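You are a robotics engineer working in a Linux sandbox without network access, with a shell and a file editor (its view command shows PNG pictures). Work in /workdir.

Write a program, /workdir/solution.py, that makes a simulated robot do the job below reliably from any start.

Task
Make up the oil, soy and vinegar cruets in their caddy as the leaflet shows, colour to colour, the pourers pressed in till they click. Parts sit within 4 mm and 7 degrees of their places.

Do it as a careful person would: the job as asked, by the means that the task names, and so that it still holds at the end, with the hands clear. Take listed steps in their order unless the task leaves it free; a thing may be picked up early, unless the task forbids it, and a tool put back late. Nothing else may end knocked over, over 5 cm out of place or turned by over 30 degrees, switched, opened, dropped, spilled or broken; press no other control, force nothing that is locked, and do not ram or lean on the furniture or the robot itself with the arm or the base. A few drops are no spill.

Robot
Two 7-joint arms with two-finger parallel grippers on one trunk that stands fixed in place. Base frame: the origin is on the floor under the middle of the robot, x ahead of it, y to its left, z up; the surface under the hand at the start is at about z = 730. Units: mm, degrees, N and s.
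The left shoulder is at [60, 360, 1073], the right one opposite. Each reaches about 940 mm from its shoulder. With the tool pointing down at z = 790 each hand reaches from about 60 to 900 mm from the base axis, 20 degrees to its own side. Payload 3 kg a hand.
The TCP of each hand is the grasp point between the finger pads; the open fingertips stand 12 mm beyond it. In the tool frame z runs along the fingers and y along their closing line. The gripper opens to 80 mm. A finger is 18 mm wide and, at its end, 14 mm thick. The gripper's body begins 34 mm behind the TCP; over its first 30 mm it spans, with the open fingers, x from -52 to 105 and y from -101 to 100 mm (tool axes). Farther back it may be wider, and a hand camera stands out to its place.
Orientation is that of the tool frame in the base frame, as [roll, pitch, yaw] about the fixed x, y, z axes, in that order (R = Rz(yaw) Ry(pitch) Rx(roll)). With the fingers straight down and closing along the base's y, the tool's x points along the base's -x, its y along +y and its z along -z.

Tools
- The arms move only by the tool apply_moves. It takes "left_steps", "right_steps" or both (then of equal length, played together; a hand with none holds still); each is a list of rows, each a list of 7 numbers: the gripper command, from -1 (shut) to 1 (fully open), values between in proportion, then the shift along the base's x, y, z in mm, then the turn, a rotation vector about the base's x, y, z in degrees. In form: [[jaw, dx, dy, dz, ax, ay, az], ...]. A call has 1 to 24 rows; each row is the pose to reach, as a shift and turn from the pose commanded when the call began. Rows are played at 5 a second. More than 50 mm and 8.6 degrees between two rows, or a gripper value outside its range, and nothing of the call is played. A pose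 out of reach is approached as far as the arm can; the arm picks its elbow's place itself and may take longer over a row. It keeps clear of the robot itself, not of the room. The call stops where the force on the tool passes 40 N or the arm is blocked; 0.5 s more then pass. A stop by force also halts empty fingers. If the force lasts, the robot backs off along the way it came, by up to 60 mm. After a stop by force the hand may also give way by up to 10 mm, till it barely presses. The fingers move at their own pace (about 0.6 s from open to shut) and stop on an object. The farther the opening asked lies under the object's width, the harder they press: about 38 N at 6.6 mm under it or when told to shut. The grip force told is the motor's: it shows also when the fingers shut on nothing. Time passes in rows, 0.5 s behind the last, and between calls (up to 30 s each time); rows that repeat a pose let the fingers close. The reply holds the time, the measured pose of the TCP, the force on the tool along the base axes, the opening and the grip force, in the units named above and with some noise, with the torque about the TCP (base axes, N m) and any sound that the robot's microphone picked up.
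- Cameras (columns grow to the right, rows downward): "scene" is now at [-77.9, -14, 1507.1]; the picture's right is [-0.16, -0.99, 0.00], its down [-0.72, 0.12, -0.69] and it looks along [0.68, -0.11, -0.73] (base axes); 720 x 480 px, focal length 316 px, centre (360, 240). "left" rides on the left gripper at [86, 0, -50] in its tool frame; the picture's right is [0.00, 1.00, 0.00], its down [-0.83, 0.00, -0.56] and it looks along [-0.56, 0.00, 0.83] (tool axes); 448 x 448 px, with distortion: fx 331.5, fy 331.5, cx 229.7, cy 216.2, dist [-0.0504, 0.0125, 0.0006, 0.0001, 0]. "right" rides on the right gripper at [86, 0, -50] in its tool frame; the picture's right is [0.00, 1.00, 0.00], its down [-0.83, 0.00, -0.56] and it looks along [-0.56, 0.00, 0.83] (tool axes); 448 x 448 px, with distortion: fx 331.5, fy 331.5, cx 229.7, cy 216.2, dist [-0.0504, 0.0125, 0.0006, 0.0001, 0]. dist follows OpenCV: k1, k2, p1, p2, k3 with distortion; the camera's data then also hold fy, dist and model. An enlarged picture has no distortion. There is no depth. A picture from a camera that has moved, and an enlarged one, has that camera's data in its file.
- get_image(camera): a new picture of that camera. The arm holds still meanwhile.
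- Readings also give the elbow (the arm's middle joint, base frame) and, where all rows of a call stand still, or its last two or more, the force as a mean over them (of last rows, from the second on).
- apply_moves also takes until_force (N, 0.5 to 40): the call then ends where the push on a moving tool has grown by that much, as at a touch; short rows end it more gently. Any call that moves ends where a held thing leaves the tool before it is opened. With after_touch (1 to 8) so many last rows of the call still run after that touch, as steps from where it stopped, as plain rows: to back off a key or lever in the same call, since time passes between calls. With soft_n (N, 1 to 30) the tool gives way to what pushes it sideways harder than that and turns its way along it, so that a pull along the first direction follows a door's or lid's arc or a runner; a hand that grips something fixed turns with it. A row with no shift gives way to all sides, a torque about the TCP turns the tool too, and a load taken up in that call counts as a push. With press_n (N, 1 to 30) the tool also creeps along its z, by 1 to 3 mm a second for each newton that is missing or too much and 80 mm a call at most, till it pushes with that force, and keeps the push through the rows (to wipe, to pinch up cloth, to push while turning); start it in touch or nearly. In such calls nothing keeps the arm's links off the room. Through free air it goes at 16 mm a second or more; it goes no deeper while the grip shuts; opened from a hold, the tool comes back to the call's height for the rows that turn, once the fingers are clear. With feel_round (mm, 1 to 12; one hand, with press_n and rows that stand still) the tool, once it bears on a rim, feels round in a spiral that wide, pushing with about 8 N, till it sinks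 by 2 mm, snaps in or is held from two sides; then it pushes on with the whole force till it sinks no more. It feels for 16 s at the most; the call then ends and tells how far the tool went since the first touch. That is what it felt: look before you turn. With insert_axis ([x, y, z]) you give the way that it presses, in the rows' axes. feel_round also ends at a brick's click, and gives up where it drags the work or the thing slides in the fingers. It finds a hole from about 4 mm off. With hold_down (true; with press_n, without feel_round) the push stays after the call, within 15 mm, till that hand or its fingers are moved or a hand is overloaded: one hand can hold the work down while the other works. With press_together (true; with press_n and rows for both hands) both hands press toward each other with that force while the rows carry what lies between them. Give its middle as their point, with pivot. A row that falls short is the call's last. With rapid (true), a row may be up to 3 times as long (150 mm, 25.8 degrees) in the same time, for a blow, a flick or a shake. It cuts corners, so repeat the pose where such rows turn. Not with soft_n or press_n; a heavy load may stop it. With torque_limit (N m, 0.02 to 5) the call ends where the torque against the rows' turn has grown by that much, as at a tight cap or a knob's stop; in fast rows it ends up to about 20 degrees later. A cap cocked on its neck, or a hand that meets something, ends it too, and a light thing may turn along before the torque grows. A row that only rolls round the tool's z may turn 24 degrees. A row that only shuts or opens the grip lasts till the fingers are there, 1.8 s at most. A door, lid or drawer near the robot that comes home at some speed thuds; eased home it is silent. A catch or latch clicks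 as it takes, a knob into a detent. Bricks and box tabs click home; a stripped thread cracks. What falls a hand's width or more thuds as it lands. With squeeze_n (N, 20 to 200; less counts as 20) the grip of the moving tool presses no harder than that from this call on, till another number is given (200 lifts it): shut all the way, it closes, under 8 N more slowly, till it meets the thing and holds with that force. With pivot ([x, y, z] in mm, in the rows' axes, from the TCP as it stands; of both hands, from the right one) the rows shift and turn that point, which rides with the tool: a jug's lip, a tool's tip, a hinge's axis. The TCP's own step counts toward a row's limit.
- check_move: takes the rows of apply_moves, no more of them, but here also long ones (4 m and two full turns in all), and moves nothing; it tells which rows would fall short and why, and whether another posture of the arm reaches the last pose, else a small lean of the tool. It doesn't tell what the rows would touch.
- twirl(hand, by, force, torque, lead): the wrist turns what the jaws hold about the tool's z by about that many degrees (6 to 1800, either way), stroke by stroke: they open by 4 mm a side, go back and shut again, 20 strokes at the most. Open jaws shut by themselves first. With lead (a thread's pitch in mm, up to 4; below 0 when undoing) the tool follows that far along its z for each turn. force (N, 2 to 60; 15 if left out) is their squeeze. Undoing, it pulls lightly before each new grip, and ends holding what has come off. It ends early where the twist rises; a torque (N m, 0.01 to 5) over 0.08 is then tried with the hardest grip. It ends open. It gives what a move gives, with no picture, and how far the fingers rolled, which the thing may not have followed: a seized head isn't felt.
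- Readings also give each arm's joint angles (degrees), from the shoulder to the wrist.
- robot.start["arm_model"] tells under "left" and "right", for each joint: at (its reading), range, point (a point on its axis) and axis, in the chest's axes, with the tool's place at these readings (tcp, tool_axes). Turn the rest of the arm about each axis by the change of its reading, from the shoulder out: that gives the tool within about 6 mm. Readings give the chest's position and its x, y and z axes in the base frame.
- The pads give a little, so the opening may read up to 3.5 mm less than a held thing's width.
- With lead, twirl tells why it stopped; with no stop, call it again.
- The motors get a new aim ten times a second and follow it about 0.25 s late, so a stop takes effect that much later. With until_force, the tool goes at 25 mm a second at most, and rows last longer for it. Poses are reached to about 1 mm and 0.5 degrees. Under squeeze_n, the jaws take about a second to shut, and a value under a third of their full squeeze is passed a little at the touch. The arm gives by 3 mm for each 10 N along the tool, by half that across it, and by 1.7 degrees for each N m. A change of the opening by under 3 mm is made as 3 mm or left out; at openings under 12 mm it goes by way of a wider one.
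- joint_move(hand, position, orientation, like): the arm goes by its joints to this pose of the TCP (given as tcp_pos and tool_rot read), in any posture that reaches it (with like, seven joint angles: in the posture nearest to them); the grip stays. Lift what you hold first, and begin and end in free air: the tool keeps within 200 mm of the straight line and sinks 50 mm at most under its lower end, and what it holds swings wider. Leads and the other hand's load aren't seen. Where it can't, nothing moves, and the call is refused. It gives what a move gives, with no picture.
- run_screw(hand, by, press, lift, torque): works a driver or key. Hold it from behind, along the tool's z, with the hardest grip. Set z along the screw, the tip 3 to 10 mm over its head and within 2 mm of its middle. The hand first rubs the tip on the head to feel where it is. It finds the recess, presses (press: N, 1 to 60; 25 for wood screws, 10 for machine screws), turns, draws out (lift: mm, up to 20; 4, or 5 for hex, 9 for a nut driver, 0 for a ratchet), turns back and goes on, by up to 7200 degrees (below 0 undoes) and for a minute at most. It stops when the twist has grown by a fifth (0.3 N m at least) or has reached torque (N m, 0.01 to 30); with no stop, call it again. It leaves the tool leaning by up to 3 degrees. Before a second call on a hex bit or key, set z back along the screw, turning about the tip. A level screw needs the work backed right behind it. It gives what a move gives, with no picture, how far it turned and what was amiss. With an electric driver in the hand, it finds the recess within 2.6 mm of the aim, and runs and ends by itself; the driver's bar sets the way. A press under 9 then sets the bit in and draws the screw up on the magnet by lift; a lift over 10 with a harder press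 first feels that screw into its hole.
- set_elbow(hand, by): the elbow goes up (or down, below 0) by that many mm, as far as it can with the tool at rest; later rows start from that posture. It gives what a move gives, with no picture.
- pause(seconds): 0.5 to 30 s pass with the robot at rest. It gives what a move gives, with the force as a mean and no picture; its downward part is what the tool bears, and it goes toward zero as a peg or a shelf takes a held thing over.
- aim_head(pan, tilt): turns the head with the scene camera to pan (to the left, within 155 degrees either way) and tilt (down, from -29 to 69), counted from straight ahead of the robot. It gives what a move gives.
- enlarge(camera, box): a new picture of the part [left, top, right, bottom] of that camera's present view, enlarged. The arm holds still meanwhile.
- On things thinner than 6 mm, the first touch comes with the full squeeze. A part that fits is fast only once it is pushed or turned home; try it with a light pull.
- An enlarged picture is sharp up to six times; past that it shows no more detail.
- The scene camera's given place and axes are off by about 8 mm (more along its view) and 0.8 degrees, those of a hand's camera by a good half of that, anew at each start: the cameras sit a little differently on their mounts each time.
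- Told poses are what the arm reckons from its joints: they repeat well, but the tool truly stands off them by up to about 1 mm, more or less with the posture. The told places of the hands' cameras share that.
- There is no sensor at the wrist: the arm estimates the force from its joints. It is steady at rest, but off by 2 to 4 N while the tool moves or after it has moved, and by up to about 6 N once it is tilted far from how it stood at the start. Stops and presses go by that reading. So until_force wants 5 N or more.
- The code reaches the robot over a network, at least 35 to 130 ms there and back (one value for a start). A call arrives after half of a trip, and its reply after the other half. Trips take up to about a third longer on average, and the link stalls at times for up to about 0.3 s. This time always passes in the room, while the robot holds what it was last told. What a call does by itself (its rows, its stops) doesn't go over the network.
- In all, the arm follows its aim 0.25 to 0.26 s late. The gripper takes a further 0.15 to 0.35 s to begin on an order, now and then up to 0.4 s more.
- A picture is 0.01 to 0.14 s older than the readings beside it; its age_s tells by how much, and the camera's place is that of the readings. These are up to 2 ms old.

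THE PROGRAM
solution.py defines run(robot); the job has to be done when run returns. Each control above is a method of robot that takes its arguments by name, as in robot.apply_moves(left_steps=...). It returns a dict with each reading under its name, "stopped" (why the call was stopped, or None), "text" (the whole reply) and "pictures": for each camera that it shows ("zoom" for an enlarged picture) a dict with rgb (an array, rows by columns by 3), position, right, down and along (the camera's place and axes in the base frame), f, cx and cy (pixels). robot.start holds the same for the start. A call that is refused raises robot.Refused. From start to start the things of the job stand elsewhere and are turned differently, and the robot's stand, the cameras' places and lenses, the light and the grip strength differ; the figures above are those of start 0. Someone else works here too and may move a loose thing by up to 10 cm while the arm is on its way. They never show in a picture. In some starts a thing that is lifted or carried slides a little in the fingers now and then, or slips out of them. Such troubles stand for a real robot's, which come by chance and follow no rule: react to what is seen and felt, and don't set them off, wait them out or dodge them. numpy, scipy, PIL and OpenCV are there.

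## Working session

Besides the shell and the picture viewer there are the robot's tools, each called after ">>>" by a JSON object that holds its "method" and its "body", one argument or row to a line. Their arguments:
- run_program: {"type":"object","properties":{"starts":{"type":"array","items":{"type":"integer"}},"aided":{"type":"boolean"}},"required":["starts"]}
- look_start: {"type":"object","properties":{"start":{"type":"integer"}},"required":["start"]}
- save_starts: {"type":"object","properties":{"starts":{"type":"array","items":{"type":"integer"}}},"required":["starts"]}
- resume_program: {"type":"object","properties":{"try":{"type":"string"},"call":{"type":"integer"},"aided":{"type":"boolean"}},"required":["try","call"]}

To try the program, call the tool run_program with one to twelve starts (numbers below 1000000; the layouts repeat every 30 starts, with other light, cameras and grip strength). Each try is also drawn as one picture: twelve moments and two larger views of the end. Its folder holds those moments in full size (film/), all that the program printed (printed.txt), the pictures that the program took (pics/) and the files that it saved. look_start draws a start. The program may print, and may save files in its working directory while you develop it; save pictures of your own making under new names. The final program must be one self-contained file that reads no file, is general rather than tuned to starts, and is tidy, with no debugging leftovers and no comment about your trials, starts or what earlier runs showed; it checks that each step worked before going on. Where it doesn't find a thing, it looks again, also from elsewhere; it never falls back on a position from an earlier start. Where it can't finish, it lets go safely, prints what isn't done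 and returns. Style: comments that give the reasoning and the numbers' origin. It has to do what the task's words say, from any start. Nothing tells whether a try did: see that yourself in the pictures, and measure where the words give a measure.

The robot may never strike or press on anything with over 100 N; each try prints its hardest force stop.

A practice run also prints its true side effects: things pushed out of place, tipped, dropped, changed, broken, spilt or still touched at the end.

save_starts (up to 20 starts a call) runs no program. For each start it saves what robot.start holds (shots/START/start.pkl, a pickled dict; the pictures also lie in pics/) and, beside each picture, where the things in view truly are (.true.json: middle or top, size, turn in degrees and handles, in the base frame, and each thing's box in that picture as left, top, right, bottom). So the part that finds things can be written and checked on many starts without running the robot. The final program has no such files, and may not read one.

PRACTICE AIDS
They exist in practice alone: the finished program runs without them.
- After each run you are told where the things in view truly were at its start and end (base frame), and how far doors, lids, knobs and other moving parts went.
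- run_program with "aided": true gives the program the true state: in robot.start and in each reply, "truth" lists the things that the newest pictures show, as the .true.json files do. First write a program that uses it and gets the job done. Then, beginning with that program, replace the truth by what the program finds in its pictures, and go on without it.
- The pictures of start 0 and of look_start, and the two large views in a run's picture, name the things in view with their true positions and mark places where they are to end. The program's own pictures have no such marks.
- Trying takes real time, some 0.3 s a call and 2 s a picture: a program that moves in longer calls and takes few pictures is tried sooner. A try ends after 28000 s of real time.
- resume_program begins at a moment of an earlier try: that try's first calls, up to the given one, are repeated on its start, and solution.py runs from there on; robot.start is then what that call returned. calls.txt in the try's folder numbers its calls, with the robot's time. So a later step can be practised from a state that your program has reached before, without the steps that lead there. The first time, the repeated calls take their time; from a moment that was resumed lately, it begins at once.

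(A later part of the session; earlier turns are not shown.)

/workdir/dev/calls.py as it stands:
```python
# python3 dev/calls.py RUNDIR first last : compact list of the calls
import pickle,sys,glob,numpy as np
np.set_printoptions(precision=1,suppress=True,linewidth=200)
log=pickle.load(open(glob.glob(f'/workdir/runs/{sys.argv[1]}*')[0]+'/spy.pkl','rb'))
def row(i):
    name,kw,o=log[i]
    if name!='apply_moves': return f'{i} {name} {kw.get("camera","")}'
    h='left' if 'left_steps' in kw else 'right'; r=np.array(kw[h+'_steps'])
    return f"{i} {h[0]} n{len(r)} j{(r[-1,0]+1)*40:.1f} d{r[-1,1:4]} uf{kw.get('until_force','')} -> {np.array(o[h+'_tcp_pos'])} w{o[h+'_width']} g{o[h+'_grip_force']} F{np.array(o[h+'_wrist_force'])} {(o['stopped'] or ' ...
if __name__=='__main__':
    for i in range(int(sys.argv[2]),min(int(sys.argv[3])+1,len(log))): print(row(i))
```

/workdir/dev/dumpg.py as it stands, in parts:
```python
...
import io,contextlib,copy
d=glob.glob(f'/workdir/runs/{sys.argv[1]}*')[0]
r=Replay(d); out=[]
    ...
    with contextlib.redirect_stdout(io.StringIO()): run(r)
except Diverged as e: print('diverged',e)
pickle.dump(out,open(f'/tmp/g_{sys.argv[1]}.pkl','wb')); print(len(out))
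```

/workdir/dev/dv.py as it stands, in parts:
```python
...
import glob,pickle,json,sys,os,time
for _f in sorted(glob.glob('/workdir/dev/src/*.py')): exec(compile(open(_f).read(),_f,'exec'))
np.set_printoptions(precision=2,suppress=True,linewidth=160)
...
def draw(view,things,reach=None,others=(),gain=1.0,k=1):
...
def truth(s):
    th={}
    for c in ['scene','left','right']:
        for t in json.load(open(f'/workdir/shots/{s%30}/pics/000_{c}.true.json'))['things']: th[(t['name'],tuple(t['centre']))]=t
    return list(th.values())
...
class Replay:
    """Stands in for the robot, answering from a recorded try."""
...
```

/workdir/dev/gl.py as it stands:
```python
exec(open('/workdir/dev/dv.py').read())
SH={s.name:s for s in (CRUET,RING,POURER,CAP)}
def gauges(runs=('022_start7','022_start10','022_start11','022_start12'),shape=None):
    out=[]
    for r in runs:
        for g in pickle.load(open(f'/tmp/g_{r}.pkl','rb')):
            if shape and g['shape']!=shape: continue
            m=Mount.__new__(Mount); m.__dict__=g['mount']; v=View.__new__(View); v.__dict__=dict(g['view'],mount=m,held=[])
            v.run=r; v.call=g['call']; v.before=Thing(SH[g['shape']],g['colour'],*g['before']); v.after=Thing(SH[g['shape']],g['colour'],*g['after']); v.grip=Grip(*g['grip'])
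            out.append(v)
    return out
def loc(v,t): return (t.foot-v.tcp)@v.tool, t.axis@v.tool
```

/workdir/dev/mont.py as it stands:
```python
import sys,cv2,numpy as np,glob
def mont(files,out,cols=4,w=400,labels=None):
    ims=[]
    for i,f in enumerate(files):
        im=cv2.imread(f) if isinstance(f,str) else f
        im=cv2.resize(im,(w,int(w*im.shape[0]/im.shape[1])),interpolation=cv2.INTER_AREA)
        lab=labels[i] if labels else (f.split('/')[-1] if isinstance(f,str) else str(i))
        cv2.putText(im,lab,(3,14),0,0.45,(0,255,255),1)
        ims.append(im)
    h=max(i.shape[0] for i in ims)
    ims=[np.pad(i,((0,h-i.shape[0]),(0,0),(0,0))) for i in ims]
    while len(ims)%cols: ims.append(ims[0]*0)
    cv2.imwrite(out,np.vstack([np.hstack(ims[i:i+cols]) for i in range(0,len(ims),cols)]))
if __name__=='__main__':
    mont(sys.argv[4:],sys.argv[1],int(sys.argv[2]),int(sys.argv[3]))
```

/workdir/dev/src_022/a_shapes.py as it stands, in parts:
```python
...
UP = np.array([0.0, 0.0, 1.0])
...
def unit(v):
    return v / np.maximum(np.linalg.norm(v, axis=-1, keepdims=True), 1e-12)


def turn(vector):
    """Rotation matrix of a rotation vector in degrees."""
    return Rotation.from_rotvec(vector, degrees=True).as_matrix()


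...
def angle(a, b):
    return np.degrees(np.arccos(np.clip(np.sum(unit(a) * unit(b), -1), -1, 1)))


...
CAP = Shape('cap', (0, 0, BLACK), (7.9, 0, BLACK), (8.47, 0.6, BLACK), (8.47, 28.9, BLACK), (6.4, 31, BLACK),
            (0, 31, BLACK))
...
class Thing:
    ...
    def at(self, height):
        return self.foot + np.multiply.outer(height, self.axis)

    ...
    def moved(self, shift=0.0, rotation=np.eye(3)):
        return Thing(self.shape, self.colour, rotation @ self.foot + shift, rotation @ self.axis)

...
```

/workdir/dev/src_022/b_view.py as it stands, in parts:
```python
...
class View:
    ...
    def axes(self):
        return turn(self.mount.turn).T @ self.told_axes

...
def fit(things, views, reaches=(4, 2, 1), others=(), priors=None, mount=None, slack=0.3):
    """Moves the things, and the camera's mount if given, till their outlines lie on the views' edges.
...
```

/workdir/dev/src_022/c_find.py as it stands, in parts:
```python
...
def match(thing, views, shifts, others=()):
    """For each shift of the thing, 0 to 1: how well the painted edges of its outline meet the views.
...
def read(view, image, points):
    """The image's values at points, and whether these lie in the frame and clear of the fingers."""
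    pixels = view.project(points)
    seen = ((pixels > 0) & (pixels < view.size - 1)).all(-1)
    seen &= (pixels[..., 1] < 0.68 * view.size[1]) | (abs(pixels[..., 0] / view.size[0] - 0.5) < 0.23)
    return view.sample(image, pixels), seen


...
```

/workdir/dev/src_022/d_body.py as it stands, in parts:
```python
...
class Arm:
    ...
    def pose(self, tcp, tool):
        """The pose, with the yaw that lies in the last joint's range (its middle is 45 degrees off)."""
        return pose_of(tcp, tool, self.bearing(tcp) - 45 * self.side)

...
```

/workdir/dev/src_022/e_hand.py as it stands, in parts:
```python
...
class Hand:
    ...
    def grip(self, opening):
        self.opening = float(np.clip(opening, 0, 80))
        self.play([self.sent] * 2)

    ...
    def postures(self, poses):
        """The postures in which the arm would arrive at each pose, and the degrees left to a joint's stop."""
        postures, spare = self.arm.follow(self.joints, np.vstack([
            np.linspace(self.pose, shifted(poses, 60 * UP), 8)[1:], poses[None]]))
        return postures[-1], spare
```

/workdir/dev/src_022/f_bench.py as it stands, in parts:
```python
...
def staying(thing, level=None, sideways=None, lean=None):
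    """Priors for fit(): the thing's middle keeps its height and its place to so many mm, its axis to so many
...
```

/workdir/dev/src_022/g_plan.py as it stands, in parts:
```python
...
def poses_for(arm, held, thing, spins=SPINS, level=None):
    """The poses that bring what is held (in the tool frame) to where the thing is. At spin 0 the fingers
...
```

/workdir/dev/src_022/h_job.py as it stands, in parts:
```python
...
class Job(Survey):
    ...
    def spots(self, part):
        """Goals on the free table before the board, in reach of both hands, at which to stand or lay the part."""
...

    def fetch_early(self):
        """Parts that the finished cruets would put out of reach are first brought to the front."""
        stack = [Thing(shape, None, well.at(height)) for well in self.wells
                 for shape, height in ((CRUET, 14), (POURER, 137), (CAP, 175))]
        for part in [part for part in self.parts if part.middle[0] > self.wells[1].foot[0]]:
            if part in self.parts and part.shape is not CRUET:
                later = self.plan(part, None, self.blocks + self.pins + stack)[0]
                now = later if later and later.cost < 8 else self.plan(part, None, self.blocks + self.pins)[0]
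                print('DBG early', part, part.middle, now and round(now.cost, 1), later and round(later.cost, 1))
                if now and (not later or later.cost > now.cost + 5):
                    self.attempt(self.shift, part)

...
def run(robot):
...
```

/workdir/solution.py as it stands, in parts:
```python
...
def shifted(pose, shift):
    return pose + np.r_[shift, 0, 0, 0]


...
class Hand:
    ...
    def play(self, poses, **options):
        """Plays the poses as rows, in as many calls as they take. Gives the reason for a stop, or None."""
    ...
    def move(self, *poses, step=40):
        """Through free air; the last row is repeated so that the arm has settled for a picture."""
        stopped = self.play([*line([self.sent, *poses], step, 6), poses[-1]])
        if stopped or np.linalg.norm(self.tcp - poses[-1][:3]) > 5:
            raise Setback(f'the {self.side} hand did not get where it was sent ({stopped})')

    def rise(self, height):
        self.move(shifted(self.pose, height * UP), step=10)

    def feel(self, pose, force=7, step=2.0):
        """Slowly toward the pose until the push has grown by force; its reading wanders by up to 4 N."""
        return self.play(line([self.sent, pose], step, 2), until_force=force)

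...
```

View /tmp/m.png

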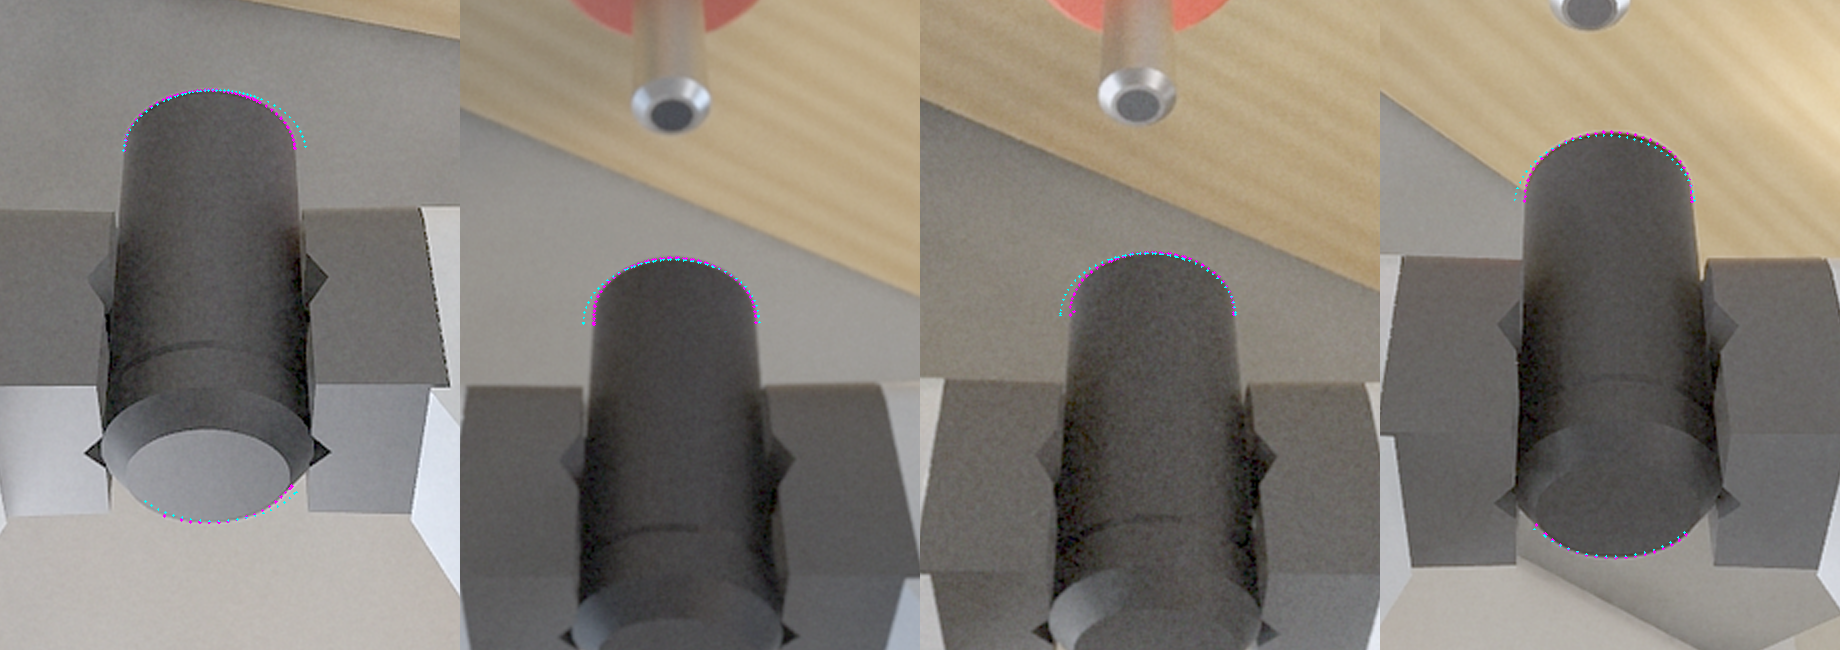

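```bash
cd /workdir; cat > /tmp/t2.py <<'E'
exec(open('/workdir/dev/gl.py').read())
for v in gauges():
    f0,a0=loc(v,v.before); f1,a1=loc(v,v.after)
    h=v.grip.height
    d=(v.after.at(h)-v.before.at(h))@v.tool
    an=np.degrees(np.arctan2(a1[0],-a1[2])-np.arctan2(a0[0],-a0[2]))
    if v.before.shape is CAP and np.linalg.norm(d)<0.6 and abs(an)<2: continue
    print(v.run[9:],v.call,v.before.shape.name,h,'lean %.0f'%np.degrees(np.arctan2(a0[0],-a0[2])),'tilt %.0f'%angle(v.tool[:,2],-UP),d,'%.1f'%an,v.width)
E
python3 /tmp/t2.py
```

```text
7 71 pourer 43 lean 70 tilt 70 [0. 0. 0.] 0.0 8.0
7 94 cruet 132 lean 0 tilt 0 [-0.25 -0.42 -0.36] 0.1 26.6
7 118 cruet 132 lean 0 tilt 0 [ 0.35 -0.41 -0.26] 0.3 26.6
7 141 cruet 132 lean 0 tilt 0 [ 0.02 -0.31 -0.01] 0.3 26.6
7 166 ring 14.5 lean -0 tilt 0 [ 0.37 -0.58  0.23] 0.4 8.0
7 189 ring 17 lean 52 tilt 52 [-0.23 -0.01  0.83] 0.5 28.9
7 212 ring 14.5 lean -0 tilt 0 [-0.14 -0.56 -0.04] -0.5 7.6
7 235 ring 14.5 lean 0 tilt 0 [ 0.11 -0.47  0.76] 0.3 7.6
7 259 pourer 43 lean 0 tilt 0 [ 2.6  -0.52 -1.92] 1.2 9.1
7 291 pourer 43 lean 70 tilt 70 [0. 0. 0.] 0.0 8.0
7 332 pourer 43 lean 70 tilt 70 [0. 0. 0.] 0.0 8.0
7 354 pourer 43 lean 0 tilt 0 [ 2.38 -0.3  -1.64] 1.2 9.1
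7 379 pourer 52 lean 80 tilt 80 [0. 0. 0.] 0.0 8.0
7 401 pourer 43 lean 0 tilt 0 [ 0.72 -0.58 -0.06] 0.1 9.1
7 452 cap 22 lean -0 tilt 0 [ 0.43 -0.19  1.7 ] 9.1 15.2
7 456 cap 22 lean 9 tilt 9 [-0.28 -0.18 -1.15] -1.2 16.3
10 72 pourer 52 lean -120 tilt 30 [ 2.58 -0.52 -3.64] 6.3 8.1
10 94 cruet 132 lean -0 tilt 0 [ 1.25 -0.25 -1.17] 0.4 26.3
10 118 cruet 132 lean 0 tilt 0 [ 1.08 -0.24 -0.36] 0.4 26.3
10 142 cruet 132 lean 0 tilt 0 [-0.12 -0.26 -1.03] 0.5 26.9
10 167 ring 14.5 lean -0 tilt 0 [ 0.09 -0.39 -0.83] 1.9 8.1
10 190 ring 14.5 lean 0 tilt 1 [ 0.92 -0.32  0.34] 1.6 7.8
10 212 ring 14.5 lean 0 tilt 0 [-0.   -0.49 -0.16] 0.4 7.6
10 235 pourer 46 lean -45 tilt 45 [0.1  0.07 0.11] 1.0 8.4
10 256 pourer 43 lean -0 tilt 0 [-0.15 -0.66  0.43] 1.3 9.2
10 281 pourer 8 lean -90 tilt 0 [0. 0. 0.] 0.0 17.6
10 303 pourer 43 lean 70 tilt 70 [0. 0. 0.] 0.0 7.8
10 327 pourer 43 lean 0 tilt 0 [ 0.84 -0.28 -0.5 ] 1.0 9.0
10 352 pourer 52 lean 80 tilt 80 [0. 0. 0.] 0.0 8.1
10 374 pourer 43 lean 0 tilt 0 [ 1.38  0.2  -0.95] 1.1 9.0
10 401 cap 22 lean -0 tilt 0 [ 1.39 -0.25 -0.15] 4.0 15.4
10 429 cap 22 lean 0 tilt 0 [ 1.08 -0.26 -0.22] 3.0 15.1
10 458 cap 22 lean -0 tilt 0 [-0.38 -0.13  6.4 ] 20.9 15.1
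10 462 cap 22 lean 21 tilt 21 [-0.46  0.02 -0.79] -1.0 15.1
11 69 pourer 43 lean 70 tilt 70 [0. 0. 0.] 0.0 8.1
11 92 cruet 22 lean -120 tilt 30 [0. 0. 0.] 0.0 51.6
11 118 cruet 62 lean 80 tilt 80 [0. 0. 0.] 0.0 50.8
11 140 cruet 132 lean 0 tilt 0 [ 0.2   0.56 -0.33] 0.3 26.7
11 164 cruet 132 lean 0 tilt 0 [ 0.96  0.13 -0.45] 0.1 27.0
11 191 cruet 62 lean 80 tilt 80 [0. 0. 0.] 0.0 50.5
11 215 cruet 132 lean -10 tilt 10 [0.25 0.24 0.96] 0.0 26.5
11 238 ring 14.5 lean 0 tilt 0 [-0.49  0.67 -0.54] -0.2 7.8
11 260 ring 14.5 lean 0 tilt 0 [-0.08  0.67 -0.28] 0.1 7.8
11 284 ring 17 lean 10 tilt 10 [-1.48  0.02 -1.  ] -0.8 29.2
11 304 ring 14.5 lean -0 tilt 0 [ 0.98  0.85 -0.71] 1.8 7.8
11 327 pourer 43 lean -0 tilt 0 [ 1.1   0.81 -0.15] 1.5 9.2
11 389 pourer 8 lean 90 tilt 0 [ 1.29 -0.24 -0.55] 1.5 17.6
11 414 pourer 46 lean 57 tilt 57 [0. 0. 0.] 0.0 8.1
11 437 pourer 43 lean 0 tilt 0 [ 0.72  0.67 -0.12] 1.1 8.9
11 462 pourer 43 lean 70 tilt 70 [0. 0. 0.] 0.0 8.1
11 483 pourer 43 lean -0 tilt 0 [ 3.    0.64 -2.4 ] 1.5 8.9
11 536 cap 22 lean -0 tilt 0 [ 0.81  0.39 -0.4 ] 4.4 15.7
11 568 cap 22 lean -0 tilt 0 [0.66 0.25 0.78] 7.3 15.4
11 572 cap 22 lean 7 tilt 7 [-0.81  0.2  -2.21] -7.8 16.5
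12 93 cruet 132 lean -0 tilt 0 [ 0.12  0.41 -0.27] 0.1 26.7
12 117 cruet 132 lean 0 tilt 0 [ 1.68  0.13 -1.31] 0.5 26.4
12 141 cruet 132 lean 0 tilt 0 [0.45 0.43 0.08] 0.3 26.7
12 164 ring 14.5 lean -0 tilt 0 [ 0.8   0.72 -0.19] -0.1 8.1
12 188 ring 14.5 lean -0 tilt 0 [ 0.12 -0.17  0.82] 2.6 8.1
12 211 ring 14.5 lean -0 tilt 0 [ 0.01  0.69 -0.23] -0.6 7.8
12 237 pourer 43 lean 70 tilt 70 [0. 0. 0.] 0.0 8.1
12 261 pourer 43 lean 0 tilt 0 [ 1.15  0.03 11.05] -1.0 7.5
12 266 pourer 43 lean -1 tilt 1 [ 0.9   0.18 10.85] -3.6 7.5
12 291 pourer 43 lean 70 tilt 70 [0. 0. 0.] 0.0 8.4
12 313 pourer 43 lean 0 tilt 0 [ 0.52  0.44 -0.33] 1.0 9.0
12 340 pourer 24 lean 52 tilt 52 [ 0.6   0.76 -1.43] 0.7 31.6
12 362 pourer 43 lean 0 tilt 0 [ 0.21  0.46 -0.01] 1.1 9.3
12 390 cap 22 lean -0 tilt 0 [1.52 0.3  0.72] 8.0 15.1
```

```bash
cd /workdir; ls runs/022_start11 | head -20; for r in 022_start7 022_start10 022_start11 022_start12; do echo == $r; awk '/^DBG .*: (seat|move)/{printf "\n%s %s %s:", $2,$3,$4} /DBG in /{printf " [%s%s %s]", $3,$4,$7} /DBG press/{printf " p%s/%s/%s",$3,$4,$5} /DBG after/{printf " after %s",$3} /Setback/{printf " {%s}",substr($0,10,50)}' runs/$r/printed.txt | grep -v "move:$" | cut -c1-200 | grep -v cap; done; sed -n 20,26p runs/022_start12/printed.txt; grep -n -A14 "red pourer: seat" runs/022_start12/printed.txt | cut -c1-140
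```

```text
calls.txt
film
film.png
pics
printed.txt
solution.py
spy.pkl
== 022_start7

red cruet: seat: [(0,0) 14.4] after 0.86
green cruet: seat: [(0,0) 14.4] after 0.82
blue cruet: seat: [(0,0) 14.0] after 0.84
red ring: seat: [(0,0) 135.3] after 0.90
green ring: seat: [(0,0) 135.9] after 0.98
blue ring: seat: [(0,0) 134.3] after 0.93
red pourer: seat: [(0,0) 126.8] p14/3.8/None p22/2.8/snap after 0.61
green pourer: seat: {the green pourer is not under the fingers}
green pourer: seat: [(0,0) 125.9] p14/2.0/snap after 0.69
blue pourer: seat: [(0,0) 124.2] p14/1.2/None p22/0.4/snap after 0.64
== 022_start10

red cruet: seat: [(0,0) 15.2] after 0.86
green cruet: seat: [(0,0) 14.7] after 0.76
blue cruet: seat: [(0,0) 15.2] after 0.80
red ring: seat: [(0,0) 137.1] after 0.97
green ring: seat: [(0,0) 136.1] after 0.85
blue ring: seat: [(0,0) 136.2] after 0.98
red pourer: seat: [(0,0) 124.0] p14/1.0/None p22/0.1/snap after 0.66
green pourer: seat: [(0,0) 125.1] p14/0.9/snap after 0.63
blue pourer: seat: [(0,0) 125.5] p14/2.4/None p22/1.4/snap after 0.63
== 022_start11

red cruet: seat: [(0,0) 14.2] after 0.89
green cruet: seat: [(0,0) 14.7] after 0.77
blue cruet: seat: [(0,0) 13.1] after 0.70
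red ring: seat: [(0,0) 136.8] after 0.94
green ring: seat: [(0,0) 136.0] after 0.95
blue ring: seat: [(0,0) 137.1] after 0.98
red pourer: seat: [(0,0) 124.6] p14/0.3/snap after 0.51
green pourer: seat: [(0,0) 124.4] p14/0.6/snap after 0.55
blue pourer: seat: [(0,0) 127.4] p14/4.3/None p22/3.2/snap after 0.60
== 022_start12

red pourer: move: {the red pourer has slipped out of the fingers}
red cruet: seat: [(0,0) 14.2] after 0.85
green cruet: seat: [(0,0) 15.5] after 0.74
blue cruet: seat: [(0,0) 14.3] after 0.91
red ring: seat: [(0,0) 136.5] after 0.87
green ring: seat: [(0,0) 134.7] after 0.88
blue ring: seat: [(0,0) 136.2] after 0.99
red pourer: seat: [(0,0) 138.6] [(1,0) 127.4] p14/4.0/None p22/2.6/snap after 0.51
green pourer: seat: [(0,0) 124.5] p14/1.5/None p22/0.5/snap after 0.56
blue pourer: seat: [(0,0) 124.7] p14/0.9/snap after 0.59
Setback: the red pourer has slipped out of the fingers
DBG early green pourer [ 758.21 -205.04  758.19] 4.0 4.0
DBG early blue pourer [ 655.09 -316.08  757.62] 7.5 7.5
DBG early black cap [ 768.58 -286.9   757.49] 1.9 1.9
DBG early black cap [ 763.58 -322.9   757.49] 1.9 1.9
DBG early black cap [864.48 108.92 735.9 ] None None
  DBG inspect red cruet 0.82 [681.44 357.79 812.  ] [0. 0. 1.] moved [-0.22 -0.08 -0.01]
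87:DBG red pourer: seat left cost 0.5 (43, 8.8, 0, 0, 0) 24.8 lean 0 [436.79   1.34 775.01  -0.01  -0.   -45.  ]
88-  DBG hover 0.62 [-0.18 -0.14  0.03]
89-  DBG width 9.3 26.8 8.8
90-  DBG gauge 0.08 score 0.23 exp 0.73 [ 1.34  0.04 11.05] 1.0
91-  DBG aim 0.59 [-0.06  0.4   0.  ]
92-  DBG in (0, 0) True height 138.6 off [  -2.85   -0.34 -138.54]
93-  DBG gauge 0.29 score 0.56 exp 1.00 [ 1.6   0.2  10.82] 3.6
94-  DBG in (1, 0) True height 127.4 off [ -10.11   -0.81 -127.04]
95-  DBG press 14 4.0 None
96-  DBG press 22 2.6 snap
97-  DBG after 0.51 [-0.3   0.2   0.62] tilt 0.8
98-  DBG inspect green pourer 0.66 [ 749.45 -200.09  758.23] [-0.44 -0.9   0.  ] moved [-4.7  -1.6   2.72]
99-DBG green pourer: move right cost 4.2 (43, 8.8, 0, 0, 0) 24.8 lean 70 [ 744.33 -210.59  763.42   17.92   -8.74   63.99]
100-  DBG hover 0.62 [ 0.   -0.26 -0.  ]
101-  DBG width 8.4 27.0 8.8
```

```bash
cd /workdir; python3 dev/calls.py 022_start12 255 270 | cut -c1-150; cat > /tmp/t3.py <<'E'
exec(open('/workdir/dev/gl.py').read())
G=[v for v in gauges() if (v.run[9:],v.call) in (('12',261),('12',266),('7',259),('10',72),('10',458),('10',462),('11',92),('11',118))]
ims=[cv2.resize(draw(v,[v.after],None,gain=1.5,k=1),(420,420)) for v in G]
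for v,i in zip(G,ims): cv2.putText(i,f'{v.run[9:]} {v.call}',(5,20),0,.6,(0,255,255),1)
cv2.imwrite('/tmp/m.png',np.vstack([np.hstack(ims[i:i+4]) for i in range(0,len(ims),4)]))
E
python3 /tmp/t3.py
```

```text
255 l n10 j24.8 d[ -0.   -0.1 -39. ] uf7 -> [436.6   1.1 774.5] w25.2 g0.1 F[-0.1  0.2  1.7]  
256 l n2 j0.0 d[0. 0. 0.] uf -> [436.6   1.1 774.5] w9.3 g26.8 F[-0.1  0.2  1.7]  
257 l n4 j0.0 d[-0.  -0.1 24.6] uf -> [436.9   0.9 799.9] w7.8 g26.7 F[0.2 0.5 1.4]  
258 l n6 j0.0 d[  0.2  -0.1 198.4] uf -> [437.    1.  997.6] w7.5 g27.1 F[0.6 1.2 1. ]  
259 l n10 j0.0 d[215.7 118.    0.1] uf -> [652.9 119.1 998.4] w7.5 g26.3 F[-0.7  1.8 -0.1]  
260 l n2 j0.0 d[ -0.1  -0.  -29.7] uf -> [652.4 118.5 968.3] w7.5 g26.9 F[-0.1  2.   1. ]  
261 enlarge left
262 enlarge left
263 l n2 j0.0 d[  0.9   0.3 -12.9] uf -> [652.9 119.  955.1] w7.5 g27.0 F[0.9 1.  1.6]  
264 l n15 j0.0 d[  0.2   0.  -22.4] uf7 -> [653.7 118.5 950.1] w7.5 g26.8 F[1.1 1.4 2.4] stopped in row 8 (left hand):  
265 l n3 j0.0 d[-0.2  0.6  5.4] uf -> [653.3 119.4 954.9] w7.5 g26.9 F[1.7 1.7 1.5]  
266 enlarge left
267 l n2 j0.0 d[-1.7  0.2 11.1] uf -> [651.4 120.5 966.4] w7.5 g27.0 F[-0.2  0.4  2.3]  
268 l n15 j0.0 d[  0.1  -0.3 -22.5] uf7 -> [652.2 119.2 949.9] w7.5 g27.3 F[0.4 0.5 2.6] stopped in row 15 (left hand): 
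269 l n24 j0.0 d[  0.    0.  -23.5] uf14 -> [652.  119.1 949.5] w7.5 g26.8 F[-1.1  0.4  2.6] stopped in row 11 (left hand): 
270 l n24 j0.0 d[  0.    0.  -23.1] uf22 -> [652.2 119.7 948.1] w7.8 g26.7 F[-1.3 -0.2  2.4] stopped in row 17 (left hand): snap
```

View /tmp/m.png

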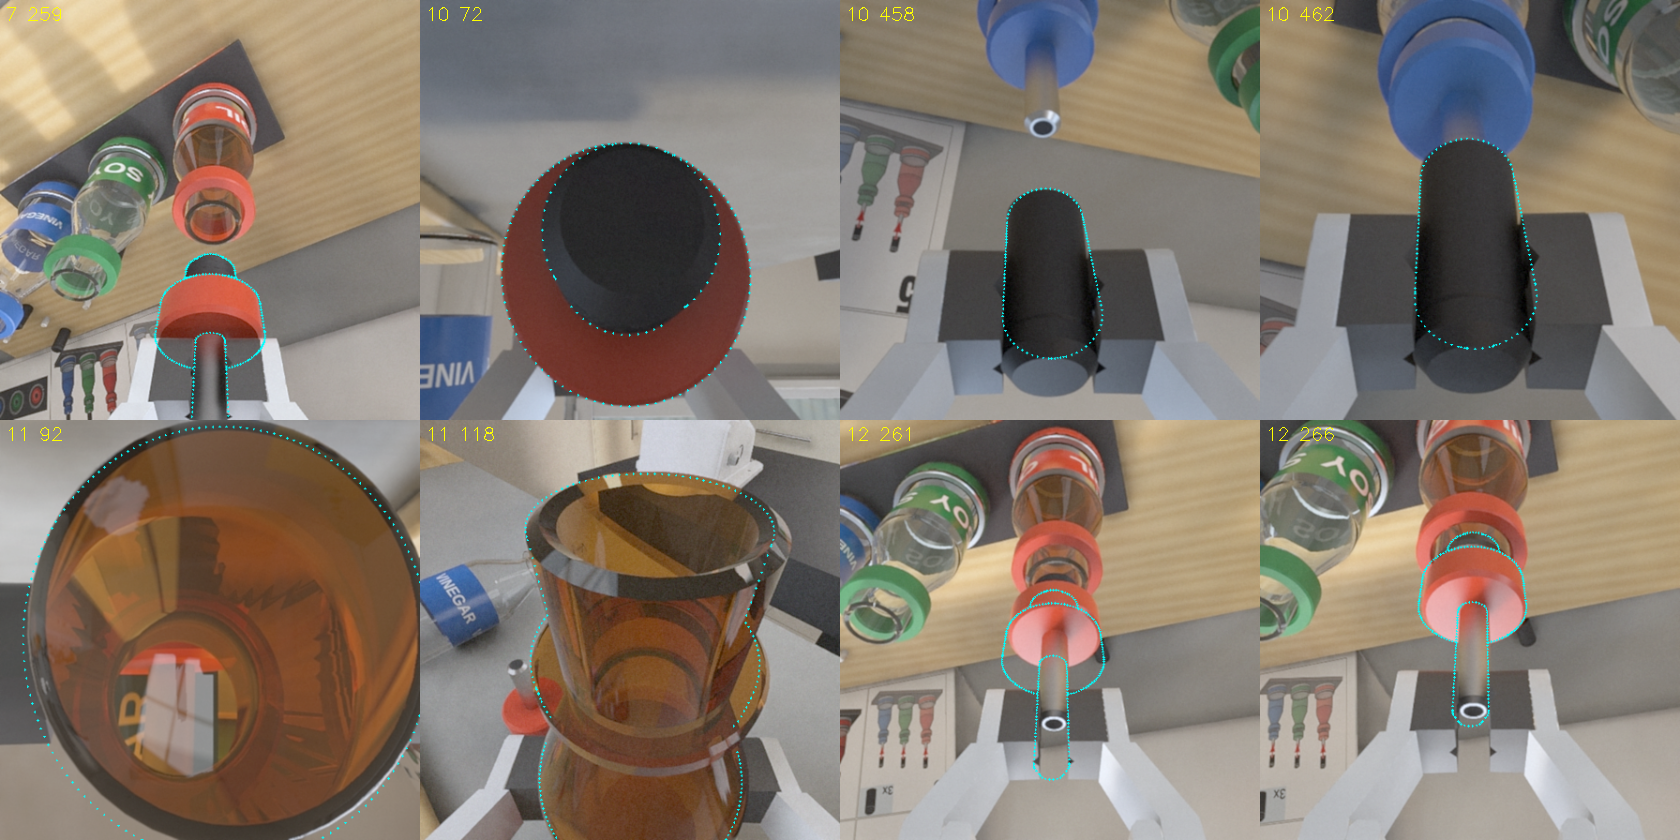

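```bash
cd /workdir; cat > /tmp/t4.py <<'E'
exec(open('/workdir/dev/gl.py').read())
def gauge2(v,load,grip):
    closing=v.tool[:,1]
    down=unit(closing[2]*closing-UP); level=np.cross(closing,down)
    between=[(closing,h,v.tcp@closing+grip.side,0.3) for h in (0,load.shape.length)]
    options=[]
    for drop,deg in [*product((-3,0,3,6,9,12,15,18,21,24),(0,)),*product((0,8) if load.shape is not CAP else (),(6,-6,13,-13,22,-22))]:
        seen=load.moved(-v.tcp).moved(v.tcp+drop*down,turn(deg*closing))
        h=(v.tcp-seen.foot)@seen.axis
        pri=between+[(way,h,seen.at(h)@way,s) for way,s in ((level,.05),(down,.1))]+staying(seen,lean=0.03 if load.shape is CAP else 0.15)
        share=fit([seen],[v],(3,1.5) if load.shape is not CAP else (3,2.5),(),[pri],slack=0.02)[0]
        options.append((share-0.004*abs(drop)-0.12*bool(deg)-.03*bool(drop),share,drop,deg,seen))
    options.sort(key=lambda o:-o[0])
    return options
t0=time.time()
for v in gauges():
    if v.call>571 and v.run[9:]=='11' or v.run[9:]=='12' and v.call>391: continue
    load=v.before
    if v.before.shape is CAP and abs(loc(v,load)[1][0])>.01 and abs(loc(v,load)[1][0])<.3: continue
    if (v.run[9:],v.call) in(('10',462),): continue
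    o=gauge2(v,load,v.grip); s=o[0][-1]
    f0,a0=loc(v,load); f1,a1=loc(v,s); h=v.grip.height
    sc,ex=match(s,[v],np.zeros((1,3)))
    far=[x for x in o if np.linalg.norm(x[-1].foot-s.foot)>2.5]
    print(v.run[9:],v.call,load.shape.name,'lean %.0f'%np.degrees(np.arctan2(a0[0],-a0[2])),(s.at(h)-load.at(h))@v.tool,'%.1f'%np.degrees(np.arctan2(a1[0],-a1[2])-np.arctan2(a0[0],-a0[2])),'sh %.2f'%o[0][1],o[0][2:4],'next %.2f %.2f'%far[0][:2],far[0][2:4],'exp %.2f'%ex)
print(time.time()-t0)
E
python3 /tmp/t4.py
```

```text
7 71 pourer lean 70 [0.01 0.02 0.01] -0.0 sh 0.29 (0, 0) next 0.19 0.24 (-3, 0) exp 0.00
7 94 cruet lean 0 [-0.03 -0.51 -0.05] 0.3 sh 0.73 (0, 0) next 0.54 0.58 (-3, 0) exp 1.00
7 118 cruet lean 0 [-0.01 -0.62 -0.01] 0.1 sh 0.63 (0, 0) next 0.43 0.47 (-3, 0) exp 1.00
7 141 cruet lean 0 [-0.02 -0.41 -0.02] 0.2 sh 0.61 (0, 0) next 0.46 0.50 (3, 0) exp 1.00
7 166 ring lean -0 [ 0.04 -0.48  0.27] 0.1 sh 0.84 (0, 0) next 0.24 0.28 (3, 0) exp 0.58
7 189 ring lean 52 [-2.36  0.08  1.85] -0.0 sh 0.40 (3, 0) next 0.32 0.32 (0, 0) exp 0.60
7 212 ring lean -0 [-0.02 -0.55 -0.12] -0.0 sh 1.00 (0, 0) next 0.25 0.37 (0, 13) exp 0.56
7 235 ring lean 0 [ 0.07 -0.51  0.35] 0.0 sh 1.00 (0, 0) next 0.13 0.17 (3, 0) exp 0.57
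7 259 pourer lean 0 [ 0.02 -0.77  0.09] -0.0 sh 0.92 (0, 0) next 0.28 0.40 (0, 6) exp 0.58
7 291 pourer lean 70 [0.01 0.03 0.  ] 0.0 sh 0.10 (0, 0) next 0.08 0.13 (-3, 0) exp 0.00
7 332 pourer lean 70 [-0.   -0.07 -0.  ] -0.0 sh 0.11 (0, 0) next 0.08 0.13 (3, 0) exp 0.00
7 354 pourer lean 0 [ 0.03 -0.38  0.1 ] -0.0 sh 0.91 (0, 0) next 0.30 0.42 (0, 6) exp 0.56
7 379 pourer lean 80 [ 2.95  0.07 -0.53] -0.0 sh 0.75 (-3, 0) next 0.13 0.25 (0, 6) exp 0.00
7 401 pourer lean 0 [ 0.06 -0.63  0.19] -0.2 sh 0.92 (0, 0) next 0.36 0.48 (0, 6) exp 0.58
7 431 cap lean 30 [-1.49 -0.57  2.58] -0.0 sh 0.72 (3, 0) next 0.25 0.30 (6, 0) exp 0.00
7 452 cap lean -0 [ 0.   -0.2   0.02] 0.0 sh 0.82 (0, 0) next 0.14 0.18 (-3, 0) exp 0.32
7 481 cap lean -0 [-0.02 -0.51 -0.02] 0.0 sh 0.69 (0, 0) next 0.11 0.19 (12, 0) exp 0.39
7 509 cap lean 0 [ 0.   -0.57  0.02] -0.0 sh 0.57 (0, 0) next 0.15 0.22 (12, 0) exp 0.41
7 513 cap lean 0 [-0.05 -0.3  -0.2 ] 0.0 sh 0.68 (0, 0) next 0.11 0.16 (6, 0) exp 0.46
10 72 pourer lean -120 [ 1.49 -0.33  2.55] -0.1 sh 0.28 (3, 0) next 0.19 0.19 (0, 0) exp 1.00
10 94 cruet lean -0 [ 0.01 -0.31  0.  ] -0.1 sh 0.67 (0, 0) next 0.55 0.59 (3, 0) exp 1.00
10 118 cruet lean 0 [ 0.02 -0.26  0.02] -0.1 sh 0.57 (0, 0) next 0.52 0.56 (3, 0) exp 1.00
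10 142 cruet lean 0 [-0.05 -0.14 -0.06] 0.5 sh 0.60 (0, 0) next 0.55 0.59 (-3, 0) exp 1.00
10 167 ring lean -0 [-0.06 -0.36 -0.27] -0.0 sh 0.89 (0, 0) next 0.35 0.47 (0, -13) exp 0.54
10 190 ring lean 0 [ 0.02 -0.12  0.16] -0.0 sh 0.40 (0, 0) next 0.13 0.17 (3, 0) exp 0.51
10 212 ring lean 0 [-0.02 -0.5  -0.05] 0.0 sh 1.00 (0, 0) next 0.32 0.44 (0, -13) exp 0.54
10 235 pourer lean -45 [0.05 0.15 0.05] 0.0 sh 0.54 (0, 0) next 0.33 0.45 (0, 6) exp 1.00
10 256 pourer lean -0 [-0.02 -0.83 -0.04] 0.1 sh 0.95 (0, 0) next 0.22 0.34 (0, 6) exp 0.58
10 281 pourer lean -90 [ 1.27 -0.02 -0.06] -13.0 sh 0.31 (0, 13) next 0.03 0.07 (3, 0) exp 0.00
10 303 pourer lean 70 [ 2.82 -0.07 -1.03] 0.1 sh 0.41 (-3, 0) next 0.12 0.24 (0, -13) exp 0.31
10 327 pourer lean 0 [ 0.01 -0.28  0.02] 0.0 sh 0.83 (0, 0) next 0.21 0.33 (0, 6) exp 0.53
10 352 pourer lean 80 [ 2.95 -0.02 -0.53] -0.0 sh 0.13 (-3, 0) next 0.06 0.06 (0, 0) exp 0.00
10 374 pourer lean 0 [0.02 0.27 0.05] 0.0 sh 0.90 (0, 0) next 0.28 0.40 (0, 6) exp 0.52
10 401 cap lean -0 [ 0.01 -0.25  0.11] -0.0 sh 0.90 (0, 0) next 0.11 0.15 (-3, 0) exp 0.41
10 429 cap lean 0 [-0.   -0.44  0.  ] 0.0 sh 0.86 (0, 0) next 0.14 0.20 (6, 0) exp 0.39
10 458 cap lean -0 [ 0.01 -0.47  0.14] -0.0 sh 0.76 (0, 0) next 0.14 0.19 (6, 0) exp 0.42
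11 69 pourer lean 70 [-8.44 -0.04  3.1 ] -0.0 sh 0.34 (9, 0) next 0.24 0.30 (6, 0) exp 0.00
11 92 cruet lean -120 [-0.   -0.05  0.  ] 0.0 sh 0.52 (0, 0) next 0.46 0.50 (3, 0) exp 0.00
11 118 cruet lean 80 [ 0.01  0.04 -0.  ] 0.0 sh 0.76 (0, 0) next 0.50 0.55 (6, 0) exp 0.00
11 140 cruet lean 0 [-0.02  0.76 -0.03] 0.2 sh 0.72 (0, 0) next 0.54 0.58 (-3, 0) exp 1.00
11 164 cruet lean 0 [0.03 0.04 0.03] -0.2 sh 0.48 (0, 0) next 0.44 0.49 (3, 0) exp 1.00
11 191 cruet lean 80 [ 2.94 -0.24 -0.52] 0.0 sh 0.56 (-3, 0) next 0.50 0.56 (6, 0) exp 0.00
11 215 cruet lean -10 [0.03 0.28 0.04] -0.2 sh 0.58 (0, 0) next 0.44 0.49 (3, 0) exp 1.00
11 238 ring lean 0 [-0.07  0.51 -0.3 ] -0.0 sh 0.80 (0, 0) next 0.25 0.37 (0, -13) exp 0.55
11 260 ring lean 0 [-0.04  0.65 -0.14] -0.0 sh 0.99 (0, 0) next 0.35 0.47 (0, -13) exp 0.55
11 284 ring lean 10 [ 0.54 -0.   -2.94] -0.0 sh 0.20 (-3, 0) next 0.12 0.12 (0, 0) exp 0.57
11 304 ring lean -0 [0.05 1.09 0.12] 0.0 sh 0.98 (0, 0) next 0.33 0.45 (0, 13) exp 0.58
11 327 pourer lean -0 [0.02 1.01 0.06] -0.0 sh 0.92 (0, 0) next 0.33 0.52 (8, -22) exp 0.56
11 389 pourer lean 90 [ 0.02 -0.41  0.09] 0.0 sh 0.61 (0, 0) next 0.20 0.25 (3, 0) exp 0.86
11 414 pourer lean 57 [-10.09  -0.     6.5 ] 0.1 sh 0.46 (12, 0) next 0.29 0.38 (15, 0) exp 0.00
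11 437 pourer lean 0 [0.01 0.98 0.05] 0.0 sh 0.84 (0, 0) next 0.31 0.49 (8, -22) exp 0.56
11 462 pourer lean 70 [-5.64  0.05  2.06] 0.0 sh 0.46 (6, 0) next 0.36 0.43 (9, 0) exp 0.00
11 483 pourer lean -0 [0.03 0.8  0.1 ] -0.0 sh 0.92 (0, 0) next 0.31 0.49 (8, -22) exp 0.57
11 513 cap lean 20 [ 1.03  0.11 -2.76] -0.0 sh 0.44 (-3, 0) next 0.26 0.26 (0, 0) exp 0.00
11 536 cap lean -0 [-0.05  0.39 -0.24] 0.0 sh 0.76 (0, 0) next 0.13 0.18 (6, 0) exp 0.43
11 568 cap lean -0 [-0.04  0.61 -0.16] 0.0 sh 0.44 (0, 0) next 0.11 0.17 (6, 0) exp 0.43
12 93 cruet lean -0 [-0.01  0.55 -0.01] 0.1 sh 0.70 (0, 0) next 0.52 0.56 (3, 0) exp 1.00
12 117 cruet lean 0 [0.01 0.06 0.01] -0.1 sh 0.47 (0, 0) next 0.38 0.42 (3, 0) exp 1.00
12 141 cruet lean 0 [0.01 0.51 0.02] 0.0 sh 0.70 (0, 0) next 0.63 0.68 (3, 0) exp 1.00
12 164 ring lean -0 [0.06 0.74 0.18] 0.0 sh 0.85 (0, 0) next 0.26 0.38 (0, 13) exp 0.60
12 188 ring lean -0 [0.07 0.09 0.31] -0.0 sh 0.90 (0, 0) next 0.20 0.32 (0, 13) exp 0.56
12 211 ring lean -0 [-0.02  0.77 -0.15] -0.0 sh 1.00 (0, 0) next 0.30 0.42 (0, -13) exp 0.56
12 237 pourer lean 70 [ 0.   -0.01  0.  ] -0.0 sh 0.21 (0, 0) next 0.11 0.16 (3, 0) exp 0.00
12 261 pourer lean 0 [ 0.15  0.37 24.09] -0.3 sh 0.51 (24, 0) next 0.13 0.22 (15, 0) exp 1.00
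12 266 pourer lean -1 [ 0.28  0.5  12.06] -0.1 sh 0.41 (12, 0) next 0.20 0.29 (15, 0) exp 1.00
12 291 pourer lean 70 [-22.52   0.03   8.31] -0.0 sh 0.50 (24, 0) next 0.34 0.45 (21, 0) exp 0.00
12 313 pourer lean 0 [-0.01  0.53 -0.01] 0.1 sh 0.87 (0, 0) next 0.21 0.39 (8, -22) exp 0.52
12 340 pourer lean 52 [ 2.35  0.56 -1.92] -0.2 sh 0.66 (-3, 0) next 0.43 0.47 (3, 0) exp 0.80
12 362 pourer lean 0 [-0.02  0.58 -0.03] 0.1 sh 0.93 (0, 0) next 0.23 0.41 (8, -22) exp 0.52
12 390 cap lean -0 [0.04 0.29 0.2 ] -0.0 sh 0.59 (0, 0) next 0.06 0.10 (-3, 0) exp 0.40
40.20077681541443
```

```bash
cd /workdir; cat > dev/snap.py <<'E'
# python3 dev/snap.py RUN SRC n1 n2 ...: replays a run and pickles the job at each Setback / advance (numbered) -> /tmp/snap/RUN_n.pkl
import sys
exec(open('/workdir/dev/dv.py').read().replace('dev/src/',f'dev/{sys.argv[2]}/'))
exec(open('/workdir/dev/snaplib.py').read())
d=glob.glob(f'/workdir/runs/{sys.argv[1]}*')[0]
r=Replay(d); os.makedirs('/tmp/snap',exist_ok=True)
import io,contextlib
def wrap(name):
    o=getattr(Job,name)
    def f(self,*a):
        save(self,f'/tmp/snap/{sys.argv[1]}_{r.i}_{name}.pkl'); return o(self,*a)
    setattr(Job,name,f)
for n in ('recover','advance','fetch_early','plan'): wrap(n)
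try:
    with contextlib.redirect_stdout(io.StringIO()): run(r)
except Diverged as e: print('diverged',e)
E
cat > dev/snaplib.py <<'E'
class _P(pickle.Pickler):
    def persistent_id(s,o):
        if isinstance(o,Shape): return o.name.upper()
        if isinstance(o,Replay): return 'robot'
        if o is UP: return 'UP'
class _U(pickle.Unpickler):
    def persistent_load(s,p): return None if p=='robot' else globals()[p]
def save(job,f): _P(open(f,'wb')).dump(job)
def load(f): return _U(open(f,'rb')).load()
E
export OMP_NUM_THREADS=1 OPENBLAS_NUM_THREADS=1
python3 dev/snap.py 022_start12 src_022 & python3 dev/snap.py 022_start10 src_022; wait; ls /tmp/snap | tr '\n' ' '
```

```text
022_start10_101_advance.pkl 022_start10_107_plan.pkl 022_start10_125_advance.pkl 022_start10_131_plan.pkl 022_start10_149_advance.pkl 022_start10_155_plan.pkl 022_start10_174_advance.pkl 022_start10_181_plan.pkl 022_start10_197_advance.pkl 022_start10_203_plan.pkl 022_start10_219_advance.pkl 022_start10_225_plan.pkl 022_start10_240_advance.pkl 022_start10_246_plan.pkl 022_start10_265_advance.pkl 022_start10_271_plan.pkl 022_start10_286_advance.pkl 022_start10_293_plan.pkl 022_start10_308_advance.pkl 022_start10_316_plan.pkl 022_start10_335_advance.pkl 022_start10_342_plan.pkl 022_start10_357_advance.pkl 022_start10_364_plan.pkl 022_start10_383_advance.pkl 022_start10_392_plan.pkl 022_start10_414_advance.pkl 022_start10_420_plan.pkl 022_start10_443_advance.pkl 022_start10_449_plan.pkl 022_start10_471_advance.pkl 022_start10_477_advance.pkl 022_start10_477_recover.pkl 022_start10_496_recover.pkl 022_start10_497_advance.pkl 022_start10_503_recover.pkl 022_start10_504_advance.pkl 022_start10_513_advance.pkl 022_start10_526_recover.pkl 022_start10_527_advance.pkl 022_start10_535_advance.pkl 022_start10_548_recover.pkl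 022_start10_549_advance.pkl 022_start10_56_fetch_early.pkl 022_start10_56_plan.pkl 022_start10_63_plan.pkl 022_start10_77_advance.pkl 022_start10_77_plan.pkl 022_start10_85_plan.pkl 022_start12_100_advance.pkl 022_start12_106_plan.pkl 022_start12_124_advance.pkl 022_start12_132_plan.pkl 022_start12_148_advance.pkl 022_start12_155_plan.pkl 022_start12_171_advance.pkl 022_start12_178_plan.pkl 022_start12_195_advance.pkl 022_start12_202_plan.pkl 022_start12_218_advance.pkl 022_start12_225_plan.pkl 022_start12_242_advance.pkl 022_start12_251_plan.pkl 022_start12_274_advance.pkl 022_start12_281_plan.pkl 022_start12_296_advance.pkl 022_start12_302_plan.pkl 022_start12_322_advance.pkl 022_start12_329_plan.pkl 022_start12_345_advance.pkl 022_start12_351_plan.pkl 022_start12_370_advance.pkl 022_start12_377_plan.pkl 022_start12_420_recover.pkl 022_start12_421_recover.pkl 022_start12_54_fetch_early.pkl 022_start12_54_plan.pkl 022_start12_63_plan.pkl 022_start12_75_recover.pkl 022_start12_76_advance.pkl 022_start12_76_plan.pkl 022_start12_82_plan.pkl 
```

```bash
cd /workdir; cat > /tmp/t5.py <<'E'
exec(open('/workdir/dev/dv.py').read()); exec(open('/workdir/dev/snaplib.py').read())
j=load('/tmp/snap/022_start12_421_recover.pkl'); h=j.hands[1]; l=h.load
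print(h.pose,h.joints,l.foot,l.axis,h.grasp.release)
g=j.spots(l); print(len(g),[x.thing.foot for x in g[:6]])
print('pose',h.pose, 'spare',h.postures(h.pose[None])[1])
poses=poses_for(h.arm,h.held,g[0].thing); print(h.postures(poses)[1]); print(h.arm.limits.T)
j=load('/tmp/snap/022_start12_54_fetch_early.pkl')
for p in j.parts: print(p,p.middle,p.axis)
print(j.origin,j.axes[0],j.leaflet.middle-j.leaflet.half@(j.leaflet.axes*[[1],[0],[1]]))
for t in truth(12): print(t['name'],t['centre'],t.get('size'),t.get('turn'))
E
python3 /tmp/t5.py
```

```text
[ 655.3   119.9  1007.     -5.95    4.51   45.16] [39.7 63.8 -1.3 25.9 -0.6 97.6 -6.1] [653.64 118.37 982.92] [-0.01  0.    1.  ] 33
32 [array([ 437.58, -240.  ,  730.  ]), array([ 437.58, -160.  ,  730.  ]), array([437.58, -80.  , 730.  ]), array([437.58,   0.  , 730.  ]), array([437.58,  80.  , 730.  ]), array([437.58, 160.  , 730.  ])]
pose [ 655.3   119.9  1007.     -5.95    4.51   45.16] spare [-16.2]
[-125.46 -125.3  -125.49 -126.   -126.81 -127.85 -129.06 -130.36 -131.66 -132.87 -133.92 -134.73 -135.25 -135.45 -135.31 -134.85 -134.08 -132.59 -131.42
 -130.16 -128.9  -127.72 -126.71 -125.94]
[[-164.  -99. -164.    6. -164.  -33. -209.]
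 [ 164.   99.  164.  174.  164.  179.  119.]]
red ring [543.89  24.54 748.  ] [ 0. -0.  1.]
green ring [ 507.68 -237.19  747.99] [-0.  0.  1.]
blue ring [ 574.58 -277.35  747.99] [ 0. -0.  1.]
red pourer [793.16 105.11 758.13] [-0.55 -0.83  0.02]
green pourer [ 758.21 -205.04  758.19] [-0.45 -0.89  0.02]
blue pourer [ 655.09 -316.08  757.62] [ 0.77 -0.64  0.  ]
red cruet [681.66 357.87 812.01] [-0.  0.  1.]
green cruet [783.81 280.05 812.  ] [-0. -0.  1.]
blue cruet [516.89 -55.48 812.  ] [-0.  0.  1.]
black cap [ 768.58 -286.9   757.49] [ 0. -0.  1.]
black cap [ 763.58 -322.9   757.49] [0. 0. 1.]
black cap [864.48 108.92 735.9 ] [ 0.99  0.06 -0.08]
[672.58  30.71   0.  ] [1. 0. 0.] [ 846.58 -269.07  730.  ]
oil cruet [682.0, 357.0, 812.0] [52.0, 52.0, 140.0] None
drip ring [544.0, 24.0, 748.0] [41.0, 41.0, 12.0] None
dust cap [862.0, 108.0, 738.0] [17.0, 17.0, 31.0] None
soy cruet [784.0, 279.0, 812.0] [52.0, 52.0, 140.0] None
drip ring [508.0, -238.0, 748.0] [41.0, 41.0, 12.0] None
dust cap [769.0, -287.0, 757.0] [17.0, 17.0, 31.0] None
vinegar cruet [517.0, -56.0, 812.0] [52.0, 52.0, 140.0] None
drip ring [575.0, -278.0, 748.0] [41.0, 41.0, 12.0] None
dust cap [764.0, -323.0, 757.0] [17.0, 17.0, 31.0] None
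pourer [793.0, 105.0, 758.0] [33.0, 33.0, 64.0] None
pourer [758.0, -205.0, 758.0] [33.0, 33.0, 64.0] None
pourer [655.0, -316.0, 758.0] [33.0, 33.0, 64.0] None
green tray [423.0, -735.0, 745.0] [210.0, 210.0, 30.0] None
```

```bash
cd /workdir; cat dev/src/[a-e]_*.py > solution.py; cat >> solution.py <<'E'

def run(robot):
    caps=[t for t in robot.start['truth'] if t['name']=='dust cap']
    print([c['centre'] for c in caps])
    c=min(caps,key=lambda t:t['centre'][1])['centre']
    h=Hand(robot,'right'); rng=np.random.default_rng(0)
    h.opening=33
    p=np.array([c[0],c[1],c[2]+8.5,0,0,0.])
    h.move(shifted(p,150*UP)); h.move(shifted(p,40*UP)); h.feel(p,step=4)
    for name,seq in (('direct14.4',[14.4]),('two14.4',[21,14.4]),('direct15.2',[15.2]),('two15.2',[21,15.2])):
        res=[]
        for k in range(16):
            h.move(shifted(p,[0,(k%2)*1.6-0.8,0]))
            st=''
            for o in seq:
                h.opening=o; s=h.play([h.sent]*2); st+=' !'+s[30:70] if s else ''
            res.append(f'{h.width}/{h.squeeze}{st}')
            h.grip(33)
        print(name,*res)
    h.rise(60)
E
```

```text
(no output)
```

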